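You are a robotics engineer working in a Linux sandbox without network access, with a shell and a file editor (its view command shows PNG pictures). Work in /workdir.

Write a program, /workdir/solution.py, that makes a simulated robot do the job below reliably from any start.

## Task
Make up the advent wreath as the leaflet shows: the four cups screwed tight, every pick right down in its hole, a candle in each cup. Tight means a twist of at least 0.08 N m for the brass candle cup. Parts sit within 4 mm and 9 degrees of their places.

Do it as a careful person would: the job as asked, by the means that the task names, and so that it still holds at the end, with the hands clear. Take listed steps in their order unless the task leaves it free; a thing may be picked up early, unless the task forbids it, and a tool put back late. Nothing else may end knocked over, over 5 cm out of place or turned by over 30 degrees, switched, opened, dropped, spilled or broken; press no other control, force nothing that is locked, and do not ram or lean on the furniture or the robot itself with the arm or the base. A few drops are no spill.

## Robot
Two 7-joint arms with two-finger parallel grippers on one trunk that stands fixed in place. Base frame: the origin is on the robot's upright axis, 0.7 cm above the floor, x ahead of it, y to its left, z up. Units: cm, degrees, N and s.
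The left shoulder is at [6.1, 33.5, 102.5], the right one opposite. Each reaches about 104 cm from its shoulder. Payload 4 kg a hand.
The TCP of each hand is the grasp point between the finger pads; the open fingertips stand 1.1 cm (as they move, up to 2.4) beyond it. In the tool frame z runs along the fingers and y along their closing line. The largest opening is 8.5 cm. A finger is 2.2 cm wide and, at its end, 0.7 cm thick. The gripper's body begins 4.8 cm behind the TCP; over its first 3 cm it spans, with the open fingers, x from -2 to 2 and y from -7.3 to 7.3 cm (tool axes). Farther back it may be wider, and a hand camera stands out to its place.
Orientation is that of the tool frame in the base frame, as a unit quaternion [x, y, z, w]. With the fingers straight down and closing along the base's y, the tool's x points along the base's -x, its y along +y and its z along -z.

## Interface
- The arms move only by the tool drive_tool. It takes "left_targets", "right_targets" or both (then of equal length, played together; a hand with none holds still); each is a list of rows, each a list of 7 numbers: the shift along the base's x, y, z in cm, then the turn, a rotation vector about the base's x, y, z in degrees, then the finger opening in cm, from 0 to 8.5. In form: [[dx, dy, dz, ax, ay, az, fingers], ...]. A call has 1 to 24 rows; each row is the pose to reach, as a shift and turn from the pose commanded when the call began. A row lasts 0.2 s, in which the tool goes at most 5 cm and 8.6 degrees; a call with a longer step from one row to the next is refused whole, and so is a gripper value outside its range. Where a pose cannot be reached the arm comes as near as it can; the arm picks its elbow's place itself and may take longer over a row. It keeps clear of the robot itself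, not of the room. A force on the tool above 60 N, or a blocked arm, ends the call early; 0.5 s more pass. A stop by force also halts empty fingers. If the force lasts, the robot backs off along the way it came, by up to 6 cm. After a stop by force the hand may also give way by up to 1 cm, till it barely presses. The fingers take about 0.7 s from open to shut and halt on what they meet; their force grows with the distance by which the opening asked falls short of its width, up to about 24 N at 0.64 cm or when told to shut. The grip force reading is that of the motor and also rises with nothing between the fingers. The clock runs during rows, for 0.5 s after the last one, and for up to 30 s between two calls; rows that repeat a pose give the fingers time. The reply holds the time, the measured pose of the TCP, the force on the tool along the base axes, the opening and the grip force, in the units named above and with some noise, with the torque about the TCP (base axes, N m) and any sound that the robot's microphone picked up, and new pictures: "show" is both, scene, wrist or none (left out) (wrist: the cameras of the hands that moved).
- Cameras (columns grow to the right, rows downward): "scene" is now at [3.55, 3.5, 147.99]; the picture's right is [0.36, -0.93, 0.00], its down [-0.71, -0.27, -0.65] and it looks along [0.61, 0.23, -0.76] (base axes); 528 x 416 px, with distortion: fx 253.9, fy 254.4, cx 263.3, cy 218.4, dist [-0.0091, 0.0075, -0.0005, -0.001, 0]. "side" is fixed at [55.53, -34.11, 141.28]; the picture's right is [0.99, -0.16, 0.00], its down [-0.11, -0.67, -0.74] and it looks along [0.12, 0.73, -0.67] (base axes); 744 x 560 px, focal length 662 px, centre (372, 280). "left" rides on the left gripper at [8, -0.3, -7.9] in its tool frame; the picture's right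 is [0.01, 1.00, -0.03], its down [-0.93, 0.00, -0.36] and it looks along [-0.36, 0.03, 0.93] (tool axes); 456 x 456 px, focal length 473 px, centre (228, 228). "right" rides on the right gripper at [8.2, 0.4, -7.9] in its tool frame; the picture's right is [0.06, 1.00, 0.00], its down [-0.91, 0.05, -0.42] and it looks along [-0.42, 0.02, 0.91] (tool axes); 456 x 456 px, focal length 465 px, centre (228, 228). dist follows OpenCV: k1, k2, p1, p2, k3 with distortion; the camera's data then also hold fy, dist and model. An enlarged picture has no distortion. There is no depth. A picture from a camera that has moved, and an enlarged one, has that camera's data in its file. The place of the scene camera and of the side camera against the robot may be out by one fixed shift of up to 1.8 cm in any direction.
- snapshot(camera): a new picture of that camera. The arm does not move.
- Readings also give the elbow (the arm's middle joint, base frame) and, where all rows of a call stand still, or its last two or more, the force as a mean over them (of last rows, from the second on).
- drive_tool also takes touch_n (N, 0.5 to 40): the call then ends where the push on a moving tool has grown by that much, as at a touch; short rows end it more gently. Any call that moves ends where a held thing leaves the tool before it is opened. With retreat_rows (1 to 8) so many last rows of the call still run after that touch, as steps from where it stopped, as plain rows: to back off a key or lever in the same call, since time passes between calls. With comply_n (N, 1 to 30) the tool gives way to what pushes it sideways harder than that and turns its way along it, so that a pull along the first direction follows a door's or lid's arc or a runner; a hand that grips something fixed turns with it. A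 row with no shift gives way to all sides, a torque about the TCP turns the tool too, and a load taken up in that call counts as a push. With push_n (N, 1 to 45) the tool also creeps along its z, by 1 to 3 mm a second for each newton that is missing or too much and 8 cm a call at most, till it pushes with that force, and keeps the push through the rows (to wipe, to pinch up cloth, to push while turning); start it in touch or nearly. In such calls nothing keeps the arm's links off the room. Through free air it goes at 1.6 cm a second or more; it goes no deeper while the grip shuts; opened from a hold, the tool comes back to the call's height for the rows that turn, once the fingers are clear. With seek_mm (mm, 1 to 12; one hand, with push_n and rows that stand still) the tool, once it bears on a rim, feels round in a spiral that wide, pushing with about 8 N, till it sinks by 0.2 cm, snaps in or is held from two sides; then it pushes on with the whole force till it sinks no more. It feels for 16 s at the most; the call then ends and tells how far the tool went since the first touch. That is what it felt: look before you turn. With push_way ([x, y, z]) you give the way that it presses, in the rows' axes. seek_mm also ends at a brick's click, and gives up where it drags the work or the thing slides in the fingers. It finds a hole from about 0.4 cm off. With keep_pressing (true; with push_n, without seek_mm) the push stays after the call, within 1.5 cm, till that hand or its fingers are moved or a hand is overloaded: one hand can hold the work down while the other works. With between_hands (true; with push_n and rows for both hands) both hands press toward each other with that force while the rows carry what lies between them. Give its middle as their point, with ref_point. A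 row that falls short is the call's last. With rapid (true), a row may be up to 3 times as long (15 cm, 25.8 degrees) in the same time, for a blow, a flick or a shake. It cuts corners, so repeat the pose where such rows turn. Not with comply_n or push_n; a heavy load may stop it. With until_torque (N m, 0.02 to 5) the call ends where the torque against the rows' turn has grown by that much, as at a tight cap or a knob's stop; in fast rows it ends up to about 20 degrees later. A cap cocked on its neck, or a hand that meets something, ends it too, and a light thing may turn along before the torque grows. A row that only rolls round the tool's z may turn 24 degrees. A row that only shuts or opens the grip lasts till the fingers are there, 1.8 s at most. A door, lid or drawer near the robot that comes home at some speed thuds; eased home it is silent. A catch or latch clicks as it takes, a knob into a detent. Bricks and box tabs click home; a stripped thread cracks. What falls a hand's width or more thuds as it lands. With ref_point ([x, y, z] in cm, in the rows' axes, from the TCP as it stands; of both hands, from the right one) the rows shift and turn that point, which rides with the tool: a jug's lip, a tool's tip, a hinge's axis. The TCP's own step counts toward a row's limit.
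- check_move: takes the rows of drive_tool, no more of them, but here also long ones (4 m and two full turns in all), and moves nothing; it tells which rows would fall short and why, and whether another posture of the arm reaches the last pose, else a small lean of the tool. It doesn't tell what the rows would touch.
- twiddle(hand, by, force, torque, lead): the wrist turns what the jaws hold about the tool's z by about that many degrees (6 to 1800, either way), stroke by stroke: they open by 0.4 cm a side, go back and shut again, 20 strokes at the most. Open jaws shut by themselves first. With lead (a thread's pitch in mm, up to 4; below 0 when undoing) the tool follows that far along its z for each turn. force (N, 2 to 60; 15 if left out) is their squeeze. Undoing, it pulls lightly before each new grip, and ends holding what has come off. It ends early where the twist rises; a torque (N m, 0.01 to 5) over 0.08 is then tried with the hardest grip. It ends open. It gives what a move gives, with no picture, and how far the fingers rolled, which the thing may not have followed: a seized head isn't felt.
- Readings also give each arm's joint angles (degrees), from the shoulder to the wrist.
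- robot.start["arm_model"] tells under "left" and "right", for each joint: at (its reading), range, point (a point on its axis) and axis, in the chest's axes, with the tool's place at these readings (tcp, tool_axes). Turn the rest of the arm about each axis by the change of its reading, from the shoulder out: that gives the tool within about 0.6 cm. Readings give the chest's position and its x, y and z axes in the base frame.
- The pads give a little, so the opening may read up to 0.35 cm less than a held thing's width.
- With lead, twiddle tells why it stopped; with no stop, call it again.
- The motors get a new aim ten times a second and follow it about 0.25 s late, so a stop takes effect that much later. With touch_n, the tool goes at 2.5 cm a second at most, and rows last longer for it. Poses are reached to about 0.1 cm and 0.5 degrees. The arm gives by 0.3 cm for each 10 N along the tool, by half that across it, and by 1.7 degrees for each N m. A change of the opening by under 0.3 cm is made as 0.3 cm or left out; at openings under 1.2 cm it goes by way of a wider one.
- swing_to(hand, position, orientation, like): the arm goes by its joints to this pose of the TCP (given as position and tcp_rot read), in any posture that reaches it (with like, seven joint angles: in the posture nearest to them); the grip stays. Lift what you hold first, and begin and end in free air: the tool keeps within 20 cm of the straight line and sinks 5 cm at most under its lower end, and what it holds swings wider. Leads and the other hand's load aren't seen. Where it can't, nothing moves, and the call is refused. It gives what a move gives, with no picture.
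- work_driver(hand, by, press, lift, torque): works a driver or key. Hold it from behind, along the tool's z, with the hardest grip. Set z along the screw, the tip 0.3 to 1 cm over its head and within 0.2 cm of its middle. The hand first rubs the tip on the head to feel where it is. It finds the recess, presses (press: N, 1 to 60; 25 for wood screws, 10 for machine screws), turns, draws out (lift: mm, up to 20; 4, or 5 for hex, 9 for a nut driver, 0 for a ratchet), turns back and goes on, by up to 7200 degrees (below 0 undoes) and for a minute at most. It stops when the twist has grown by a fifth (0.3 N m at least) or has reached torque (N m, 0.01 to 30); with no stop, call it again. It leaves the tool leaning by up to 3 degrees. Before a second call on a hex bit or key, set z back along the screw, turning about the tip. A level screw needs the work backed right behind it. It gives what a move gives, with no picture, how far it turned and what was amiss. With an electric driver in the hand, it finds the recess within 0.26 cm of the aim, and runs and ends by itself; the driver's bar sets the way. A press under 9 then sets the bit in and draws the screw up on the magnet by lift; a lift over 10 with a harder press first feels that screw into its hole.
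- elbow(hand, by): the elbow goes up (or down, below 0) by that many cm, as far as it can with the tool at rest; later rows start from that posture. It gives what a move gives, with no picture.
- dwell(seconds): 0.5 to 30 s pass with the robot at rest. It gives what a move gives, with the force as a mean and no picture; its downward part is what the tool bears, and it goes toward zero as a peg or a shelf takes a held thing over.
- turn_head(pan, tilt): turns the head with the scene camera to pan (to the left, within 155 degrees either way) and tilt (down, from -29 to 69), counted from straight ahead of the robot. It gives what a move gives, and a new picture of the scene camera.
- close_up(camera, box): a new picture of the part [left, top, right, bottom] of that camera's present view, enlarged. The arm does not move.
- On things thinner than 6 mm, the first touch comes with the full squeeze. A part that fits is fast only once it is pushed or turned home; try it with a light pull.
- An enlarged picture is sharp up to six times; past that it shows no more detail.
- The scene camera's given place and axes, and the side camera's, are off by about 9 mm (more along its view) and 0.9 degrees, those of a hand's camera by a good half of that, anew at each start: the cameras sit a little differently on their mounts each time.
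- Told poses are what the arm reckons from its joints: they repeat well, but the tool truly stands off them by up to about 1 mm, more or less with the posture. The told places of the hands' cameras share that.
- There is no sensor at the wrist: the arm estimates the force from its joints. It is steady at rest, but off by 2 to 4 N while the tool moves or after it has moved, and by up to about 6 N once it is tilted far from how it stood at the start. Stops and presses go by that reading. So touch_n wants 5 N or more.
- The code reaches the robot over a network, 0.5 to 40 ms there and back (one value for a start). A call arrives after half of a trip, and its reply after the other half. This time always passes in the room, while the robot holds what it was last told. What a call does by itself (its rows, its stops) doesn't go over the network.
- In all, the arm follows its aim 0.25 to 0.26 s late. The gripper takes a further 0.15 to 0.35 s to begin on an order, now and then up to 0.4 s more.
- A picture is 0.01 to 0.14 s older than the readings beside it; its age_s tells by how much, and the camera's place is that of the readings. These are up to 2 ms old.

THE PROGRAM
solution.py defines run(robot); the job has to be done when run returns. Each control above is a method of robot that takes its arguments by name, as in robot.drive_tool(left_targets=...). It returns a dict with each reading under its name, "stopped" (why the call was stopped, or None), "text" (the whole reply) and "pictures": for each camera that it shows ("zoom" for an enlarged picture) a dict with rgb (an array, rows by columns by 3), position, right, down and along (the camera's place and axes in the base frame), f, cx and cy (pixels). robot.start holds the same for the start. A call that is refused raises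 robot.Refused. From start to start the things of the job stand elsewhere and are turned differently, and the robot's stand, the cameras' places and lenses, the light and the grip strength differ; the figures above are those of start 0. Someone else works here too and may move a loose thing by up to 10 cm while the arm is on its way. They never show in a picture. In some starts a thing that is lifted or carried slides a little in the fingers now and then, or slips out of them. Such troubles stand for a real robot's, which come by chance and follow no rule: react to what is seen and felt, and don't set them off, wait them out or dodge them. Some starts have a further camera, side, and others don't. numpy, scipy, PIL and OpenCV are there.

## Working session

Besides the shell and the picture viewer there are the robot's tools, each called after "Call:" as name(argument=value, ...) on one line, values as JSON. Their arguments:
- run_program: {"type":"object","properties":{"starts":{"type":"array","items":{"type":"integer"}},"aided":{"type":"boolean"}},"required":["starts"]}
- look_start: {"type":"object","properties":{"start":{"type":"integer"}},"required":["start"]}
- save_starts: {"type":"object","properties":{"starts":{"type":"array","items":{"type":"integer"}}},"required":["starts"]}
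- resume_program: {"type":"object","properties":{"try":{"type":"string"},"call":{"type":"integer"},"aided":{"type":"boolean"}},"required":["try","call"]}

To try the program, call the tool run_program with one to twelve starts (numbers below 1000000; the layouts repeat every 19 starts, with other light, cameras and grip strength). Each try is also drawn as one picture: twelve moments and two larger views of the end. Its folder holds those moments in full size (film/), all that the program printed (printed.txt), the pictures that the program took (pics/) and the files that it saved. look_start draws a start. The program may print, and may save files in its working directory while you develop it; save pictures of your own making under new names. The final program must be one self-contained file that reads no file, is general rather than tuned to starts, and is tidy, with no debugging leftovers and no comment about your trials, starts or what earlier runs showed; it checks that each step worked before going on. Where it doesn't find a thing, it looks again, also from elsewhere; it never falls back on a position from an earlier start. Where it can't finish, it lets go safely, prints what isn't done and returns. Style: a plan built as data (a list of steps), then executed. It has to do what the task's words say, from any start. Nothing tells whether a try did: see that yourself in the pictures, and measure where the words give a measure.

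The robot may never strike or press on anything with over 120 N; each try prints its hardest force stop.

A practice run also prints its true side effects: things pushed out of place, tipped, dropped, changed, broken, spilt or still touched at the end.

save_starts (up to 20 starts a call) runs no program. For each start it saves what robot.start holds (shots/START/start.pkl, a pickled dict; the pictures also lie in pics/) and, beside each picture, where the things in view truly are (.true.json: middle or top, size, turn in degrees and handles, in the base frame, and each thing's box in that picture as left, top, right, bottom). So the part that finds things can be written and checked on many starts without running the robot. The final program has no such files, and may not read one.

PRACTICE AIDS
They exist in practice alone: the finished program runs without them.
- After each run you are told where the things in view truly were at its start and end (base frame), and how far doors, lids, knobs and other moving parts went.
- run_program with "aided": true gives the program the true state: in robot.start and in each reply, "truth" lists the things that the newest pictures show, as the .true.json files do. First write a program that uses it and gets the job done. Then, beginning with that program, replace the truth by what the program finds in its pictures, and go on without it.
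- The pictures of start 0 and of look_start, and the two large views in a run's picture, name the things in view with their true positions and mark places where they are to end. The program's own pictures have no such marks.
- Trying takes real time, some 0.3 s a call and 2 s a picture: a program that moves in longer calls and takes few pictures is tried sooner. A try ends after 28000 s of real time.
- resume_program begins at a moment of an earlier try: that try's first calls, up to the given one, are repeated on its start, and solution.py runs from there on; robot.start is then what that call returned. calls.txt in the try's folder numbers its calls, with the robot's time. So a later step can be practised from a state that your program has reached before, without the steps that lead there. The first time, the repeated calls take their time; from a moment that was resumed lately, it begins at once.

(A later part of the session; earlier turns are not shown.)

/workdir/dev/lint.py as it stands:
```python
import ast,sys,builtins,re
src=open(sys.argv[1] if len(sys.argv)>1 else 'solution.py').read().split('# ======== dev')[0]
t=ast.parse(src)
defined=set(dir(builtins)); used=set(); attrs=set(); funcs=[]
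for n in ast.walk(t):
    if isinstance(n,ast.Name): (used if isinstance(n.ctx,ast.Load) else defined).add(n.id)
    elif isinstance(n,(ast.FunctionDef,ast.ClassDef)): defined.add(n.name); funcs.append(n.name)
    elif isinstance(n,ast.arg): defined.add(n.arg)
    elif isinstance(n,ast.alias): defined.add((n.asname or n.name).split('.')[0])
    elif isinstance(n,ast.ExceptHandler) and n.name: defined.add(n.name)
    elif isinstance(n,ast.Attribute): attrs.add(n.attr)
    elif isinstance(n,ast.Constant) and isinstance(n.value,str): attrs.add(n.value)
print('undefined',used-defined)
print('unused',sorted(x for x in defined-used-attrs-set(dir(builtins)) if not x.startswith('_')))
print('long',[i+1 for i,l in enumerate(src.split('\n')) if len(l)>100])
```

View /tmp/end_031.png

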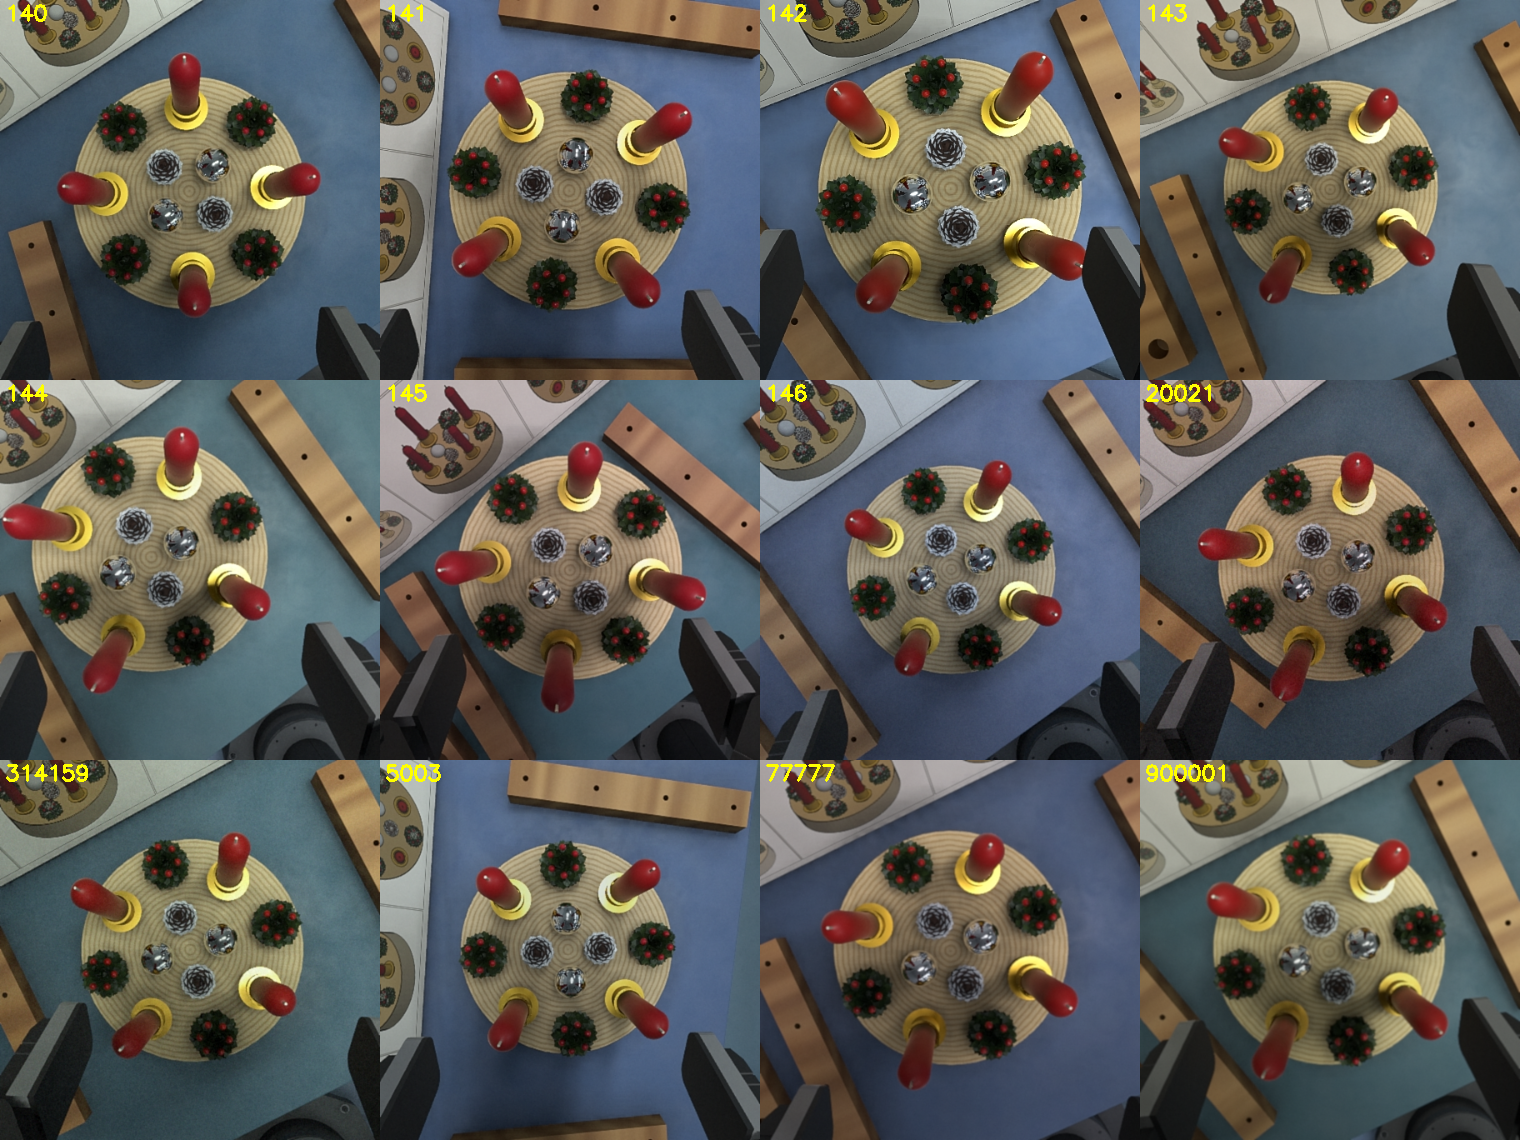

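```bash
cd /workdir; cat src/b2_slice.py src/b4_bench.py
```

```text
# ---------------------------------------------------------------- seeing the slice
def warm_patches(view):
    """The pixels of the largest wood-coloured patches."""
    warmth = np.float32(view.rgb[..., 0]) - view.rgb[..., 2]
    small = cv2.resize(warmth, None, fx=0.25, fy=0.25, interpolation=cv2.INTER_AREA)
    patches = blurred(small, 0.01 * view.focal) - blurred(small, 0.05 * view.focal)
    return 4 * peaks(patches, 0.025 * view.focal, 3) + 1.5


def dark_dots(view, diameter):
    """The middles of dark spots, about that many pixels wide, on plain wood."""
    grey = blurred(view.rgb[..., 0], 0.08 * diameter)
    ground = cv2.medianBlur(np.uint8(grey), int(3.5 * diameter) | 1) + 1.0
    shade = np.float32(grey / ground)
    _, labels, stats, middles = cv2.connectedComponentsWithStats(np.uint8(shade < 0.6))
    dots = []
    for label in np.nonzero(abs(np.log(stats[:, 4] / (0.6 * diameter ** 2))) < 1.1)[0]:
        rim = middles[label] + circle(0.95 * diameter + 1.5, 24)[:, :2]
        around, colour = sample(grey, rim), sample(view.rgb, rim).mean(axis=0)
        rows, columns = np.nonzero(cv2.dilate(np.uint8(labels == label), disc(5)))
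        across = around[:12] * around[12:]
        plain = around.min() > 0.35 * around.max() and across.min() > 0.5 * across.max()
        if plain and colour[0] > 1.05 * colour[2] and view.clear[rows, columns].all():
            weight = ramp(shade[rows, columns], 0.75, 0.3)
            dots.append(np.average(np.c_[columns, rows], axis=0, weights=weight))
    return np.reshape(dots, (-1, 2))


def as_complex(points):
    return points[..., 0] + 1j * points[..., 1]


def pattern_fits(seen, pattern, alike=True):
    """Each way to lay two points of a flat pattern on two seen points, turning and scaling it.

    Points are complex numbers. Returns, for each way, the pattern's origin, its factor
    and how many of its points then lie on a seen one that is alike."""
    first, second = np.triu_indices(len(seen), 1)
    one, other = np.nonzero(1 - np.eye(len(pattern)))
    factor = np.divide.outer(seen[first] - seen[second], pattern[one] - pattern[other])
    origin = (seen[first, None] - factor * pattern[one]).ravel()
    factor = factor.ravel()
    gaps = abs((origin[:, None] + np.outer(factor, pattern))[..., None] - seen)
    misses = gaps.min(axis=-1, where=alike, initial=np.inf) / abs(factor)[:, None]
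    return origin, factor, ramp(misses, 0.6, 0.1).sum(axis=1)


def spot_slice(view, near):
    """The slice, told by its eight holes and taken to be of nominal size, or None."""
    dots = dark_dots(view, 2 * HOLE_RADIUS * view.pixels_per_cm(near))[:40]
    seen = as_complex(view.on_level(dots, near[2]))
    origin, factor, hits = pattern_fits(seen, as_complex(Slice(np.zeros(3), 0.0, 1.0).holes))
    hits[abs(np.log(abs(factor))) > 0.35] = 0
    if hits.max(initial=0) < 6:
        return None
    origin, factor = origin[hits.argmax()], factor[hits.argmax()]
    offset = np.array([origin.real, origin.imag, near[2]]) - view.pose.place
    return Slice(view.pose.place + offset / abs(factor), np.degrees(np.angle(factor)), 1.0)


def sight_holes(view, guess):
    """Which holes of the bare slice show at which pixels: (numbers, pixels), or None."""
    spotted = spot_slice(view, guess.centre)
    if spotted is None:
        return None
    holes = replace(spotted, yaw=guess.yaw + wrap(spotted.yaw - guess.yaw, 90.0)).holes
    resolution = view.pixels_per_cm(guess.centre)
    dots = dark_dots(view, 2 * HOLE_RADIUS * resolution)
    gaps = norm(view.project(holes)[:, None] - dots)
    numbers = np.nonzero(gaps.min(axis=1) < 0.5 * resolution)[0]
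    return numbers, dots[gaps.argmin(axis=1)[numbers]]


def adjust(sightings, guess):
    """Fits the slice and the camera's true seat on its hand to holes seen from several sides.

    Returns the slice, the camera's correction and the pixels of misfit that are left."""
    def unpack(x):
        return Slice(x[:3], x[3], x[4]), Pose(x[5:8], turn(x[8:]))

    def misfit(x):
        wood, correction = unpack(x)
        errors = [replace(view, pose=view.pose @ correction).project(wood.holes[numbers]) - pixels
                  for view, numbers, pixels in sightings]
        return np.concatenate([np.vstack(errors).ravel(), x[5:], [10 * (x[4] - 1)]])

    start = np.r_[guess.centre, guess.yaw, guess.scale, np.zeros(6)]
    fit = least_squares(misfit, start, loss="soft_l1", x_scale="jac")
    return (*unpack(fit.x), np.percentile(abs(fit.fun), 90))


def wood_colour(views, wood):
    points = np.vstack([wood.centre + circle(wood.scale * r, 120) for r in (4, 5, 6, 9.7)])
    return np.median(np.vstack([sample(view.rgb, view.project(points))[view.shows(points)]
                                for view in views]), axis=0)


def realigned(wood, marks, seen, alike, focus):
    """The slice, moved so that its marks lie on seen points, and how many of them then do.

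    The marks near the focus count most."""
    marks, seen, focus = (as_complex(points - wood.centre) for points in (marks, seen, focus))
    origin, factor, hits = pattern_fits(seen, marks, alike)
    hits[(abs(abs(factor) - 1) > 0.05) | (abs(np.angle(factor)) > np.pi / 4) | (hits < 2.7)] = 0
    pairs = alike & (abs(marks[:, None] - seen) < 0.8)
    if hits.max(initial=0) > pairs.sum():
        moved = origin[hits.argmax()] + factor[hits.argmax()] * marks
        pairs = alike & (abs(moved[:, None] - seen) < 0.8)
    if not pairs.any():
        return wood, 0
    marks, seen = marks[pairs.nonzero()[0]], seen[pairs.nonzero()[1]]
    angle = np.angle(1 + np.vdot(marks - marks.mean(), seen - seen.mean()))
    shift = np.average(seen - np.exp(1j * angle) * marks, weights=1 / (4 + abs(marks - focus) ** 2))
    centre = wood.centre + [shift.real, shift.imag, 0]
    return Slice(centre, wood.yaw + np.degrees(angle), wood.scale), len(marks)


def find_leaflet(views, wood):
    """The middle of the leaflet's lower edge, with the x axis pointing away from the slice."""
    azimuths = azimuth_of(wood.centre) + np.arange(-90, 90, 2.0)
    back = heading(azimuths)[:, None, None]
    points = (np.r_[wood.centre[:2], wood.table_height]
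              + np.arange(wood.radius + 1, 30, 0.5)[:, None, None] * back
              + np.arange(-34, 35, 2.0)[:, None] * np.cross(UP, back))
    edge = sum(view.shows(points) * (view.amount("paper", points + 0.7 * back) - 0.2
                                     - view.amount("paper", points - 0.7 * back)) for view in views)
    count = int(LEAFLET_WIDTH / 2)
    totals = np.lib.stride_tricks.sliding_window_view(edge, count, axis=-1).sum(axis=-1)
    totals -= 0.5 * abs(np.linspace(-1, 1, totals.shape[-1]))
    i, j, k = np.unravel_index(totals.argmax(), totals.shape)
    if totals.max() < 4:
        return None
    return Pose(points[i, j, k + count // 2], turn(azimuths[i] * UP))

# ---------------------------------------------------------------- the things on the table
class Bench:
    """What is known of the slice, the parts, their racks and the leaflet."""

    def __init__(self, wood):
        self.slice = wood
        self.leaflet = None
        self.loose = []         # the parts that are in no seat
        self.filled = []        # the seats that hold their part
        cells = np.mgrid[-50:50:0.5, -50:50:0.5].T
        self.map_points = wood.centre[:2] + cells
        self.rack_map = np.zeros(cells.shape[:2], np.float32)
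        self.rack_distance = self.rack_map + 50

    @property
    def seated(self):
        return [self.slice.seated(seat) for seat in self.filled]

    def lacks(self, kind):
        """Whether fewer parts of that kind are known than the wreath takes."""
        known = [part.kind for part in self.loose + self.filled]
        return known.count(kind) < [seat.kind for seat in CUPS + PICKS + CANDLES].count(kind)

    def forget(self, part):
        """Drops the loose parts that are where this one is."""
        self.loose = [other for other in self.loose if part.distance(other.middle)
                      > (0.8 * part.radius if other.kind == part.kind else 0.5)]

    def add(self, part):
        self.forget(part)
        self.loose.append(part)

    def without(self, part):
        """The bench as it is once that part has been taken away."""
        bench = copy(self)
        bench.forget(part)
        bench.filled = [seat for seat, other in zip(self.filled, self.seated)
                        if norm(other.middle - part.middle) > 1]
        return bench

    # ---- room
    def leaflet_distance(self, points):
        """How far the points are from the leaflet and from the wall behind it."""
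        if self.leaflet is None:
            return np.full(points.shape[:-1], np.inf)
        back, side, up = np.moveaxis(self.leaflet.inverse().apply(points), -1, 0)
        lean = np.radians(LEAFLET_LEAN)
        sheet = np.maximum(up * np.sin(lean) - back * np.cos(lean), abs(side) - LEAFLET_WIDTH / 2)
        return np.minimum(sheet, LEAFLET_HEIGHT * np.tan(lean) + 3 - back)

    def clearance(self, points):
        """The least room round each cloud of points."""
        wood, height = self.slice, points[..., 2]
        from_racks = sample(self.rack_distance, 2 * (points[..., :2] - self.map_points[0, 0]))
        room = np.min([
            self.leaflet_distance(points) - 0.7,
            height - wood.table_height + 0.5,
            cylinder_distance(norm((points - wood.centre)[..., :2]), height, wood.radius,
                              0, wood.centre[2] - 0.5),
            cylinder_distance(from_racks, height, 0.3, 0, wood.table_height + RACK_HEIGHT - 0.5),
        ], axis=0)
        for part in self.loose + self.seated:
            near = norm(points - part.middle) < 12
            if near.any():
                room[near] = np.minimum(room[near], part.distance(points[near]))
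        return room.min(axis=-1)

    def free_spots(self):
        """The places on the table before the slice that a part can be put down on."""
        wood = self.slice
        back = azimuth_of(self.leaflet.axes[:, 0]) if self.leaflet else wood.yaw
        spots = (np.r_[wood.centre[:2], wood.table_height]
                 + (wood.radius + 4.5) * heading(back + np.array([140, -140, 160, -160, 180])))
        return list(spots[self.clearance(spots[:, None] + circle(3.5, 12) + 2 * UP) > 0])

    # ---- learning from pictures
    def past_slice(self, view, part):
        """The view, with the slice as a blocker if the camera looks across it at the part."""
        wood = self.slice
        across = (view.pose.place - part.middle)[:2] @ (wood.centre - part.middle)[:2] > 0
        if wood.is_under(part.middle) or not across:
            return view
        return replace(view, blockers=(*view.blockers, wood.centre + circle(wood.radius, 48)))

    def note(self, view):
        """Takes in the loose parts and the racks that the picture shows."""
        wood = self.slice
        self.loose = [part for part in self.loose
                      if not in_sight(view, part) or coverage(view, part) @ [-0.25, 1] > 0]
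        known = self.seated + [part for part in self.loose if is_there([view], part)]
        taken = view.mask(part.skin() for part in known)
        for kind in SHAPES:
            like = Part(kind, wood.scale, view.on_level(view.centre, wood.table_height))
            for pixel in blobs(view, like):
                spot = view.on_level(pixel, wood.centre[2])
                if taken[int(pixel[1]), int(pixel[0])] or not glitters_like(kind, view, spot):
                    continue
                higher = view.on_level(pixel, spot[2] + norm(like.middle - like.foot))
                on_slice = wood.is_under(spot) or wood.is_under(higher)
                level = wood.centre[2] if on_slice else wood.table_height + 0.3
                part = recognise([view], like, pixel, [level])
                if part and in_sight(view, part) and self.leaflet_distance(part.middle) > 0:
                    taken |= view.mask([part.skin()])
                    self.add(part)
        self.note_racks(view, view.clear * (1 - taken))

    def note_racks(self, view, bare):
        top = np.full(self.rack_map.shape, self.slice.table_height + RACK_HEIGHT)
        pixels = view.project(np.dstack([self.map_points, top]))
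        news = sample(view.stuff["rack"], pixels) - 0.5 - self.rack_map
        self.rack_map += 0.5 * sample(bare, pixels) * news
        racks = cv2.morphologyEx(np.uint8(self.rack_map > 0), cv2.MORPH_OPEN, disc(3))
        self.rack_distance = np.minimum(cv2.distanceTransform(1 - racks, cv2.DIST_L2, 5), 100) / 2

    def marks(self):
        """The kinds and places of what tells how the slice lies: empty holes, cups and boxwood."""
        marks = [("hole", seat) for seat in PICKS if seat not in self.filled]
        marks += [(seat.kind, seat) for seat in self.filled if seat.kind in ("cup", "boxwood")]
        return [(kind, self.slice.at(seat.radius, seat.angle)) for kind, seat in marks]

    def marks_seen(self, view, near):
        dots = dark_dots(view, 2 * HOLE_RADIUS * view.pixels_per_cm(near))[:30]
        seen = [("hole", place) for place in view.on_level(dots, self.slice.centre[2])]
        for kind in ("cup", "boxwood"):
            guesses = [part for part in self.seated if part.kind == kind]
            for like in guesses[:1]:
                guesses += [rested(like, view, pixel, [like.foot[2]])[0]
                            for pixel in blobs(view, like)]
            for part in (fitted(guess, [view], SLIDE) for guess in guesses):
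                new = all(norm(part.foot - place) > 1.5 for other, place in seen if other == kind)
                if new and in_sight(view, part, 0.4) and sharpness([view], part) > 0.6:
                    seen.append((kind, part.foot))
        return seen

    def relocate(self, view, focus, reach):
        """Brings the slice's place up to date; tells whether it was seen within that reach."""
        (kinds, marks), (seen_kinds, seen) = [
            (np.array([kind for kind, _ in found], str),
             np.reshape([place for _, place in found], (-1, 3)))
            for found in (self.marks(), self.marks_seen(view, focus))]
        wood, count = realigned(self.slice, marks, seen, kinds[:, None] == seen_kinds, focus)
        found = (count >= max(1, 0.5 * view.shows(marks).sum() - 1)
                 and norm(wood.centre - self.slice.centre) < reach)
        if found:
            self.slice = wood
        return found

    def holds(self, seat, part):
        """Whether the part stands right in that seat."""
        miss = part.middle - self.slice.seated(seat).middle
        return angle_between(part.axis, UP) < 9 and norm(miss[:2]) < 0.45 and abs(miss[2]) < 0.6

    def shows_filled(self, view, seat):
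        part = fitted(self.slice.seated(seat), [view], SLIDE)
        return is_there([view], part) and self.holds(seat, part)
```

```bash
cd /workdir; for r in runs/030_start* runs/031_start*; do cmp -s solution.py $r/solution.py || echo "differs: $r"; done; python3 -m py_compile solution.py && wc -l solution.py; python3 dev/lint.py; grep -c "The wreath is made up" runs/03[01]_start*/printed.txt | grep -c ":1"; grep -v "The wreath is made up" runs/03[01]_start*/printed.txt
```

```text
1875 solution.py
undefined set()
unused ['run']
long []
24
runs/030_start131/printed.txt:place: the cup has been moved
runs/030_start132/printed.txt:place: the cup slipped out of the fingers
runs/030_start133/printed.txt:place: the cup slipped out of the fingers
runs/030_start136/printed.txt:place: the cup slipped out of the fingers
runs/030_start136/printed.txt:place: the cup has been moved
runs/031_start140/printed.txt:place: the cup slipped out of the fingers
runs/031_start143/printed.txt:place: the fingers met something on their way to the cup
runs/031_start143/printed.txt:place: the fingers met something on their way to the boxwood
runs/031_start143/printed.txt:place: the candle at -45 degrees may not be right down
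runs/031_start143/printed.txt:place: the candle at 135 degrees may not be right down
runs/031_start5003/printed.txt:place: the cup has slid in the fingers
runs/031_start5003/printed.txt:place: the cup slipped out of the fingers
runs/031_start5003/printed.txt:place: the ball is no longer where it was
runs/031_start77777/printed.txt:place: the ball has slid in the fingers
runs/031_start77777/printed.txt:place: the ball has slid in the fingers
runs/031_start77777/printed.txt:place: the ball has slid in the fingers
```

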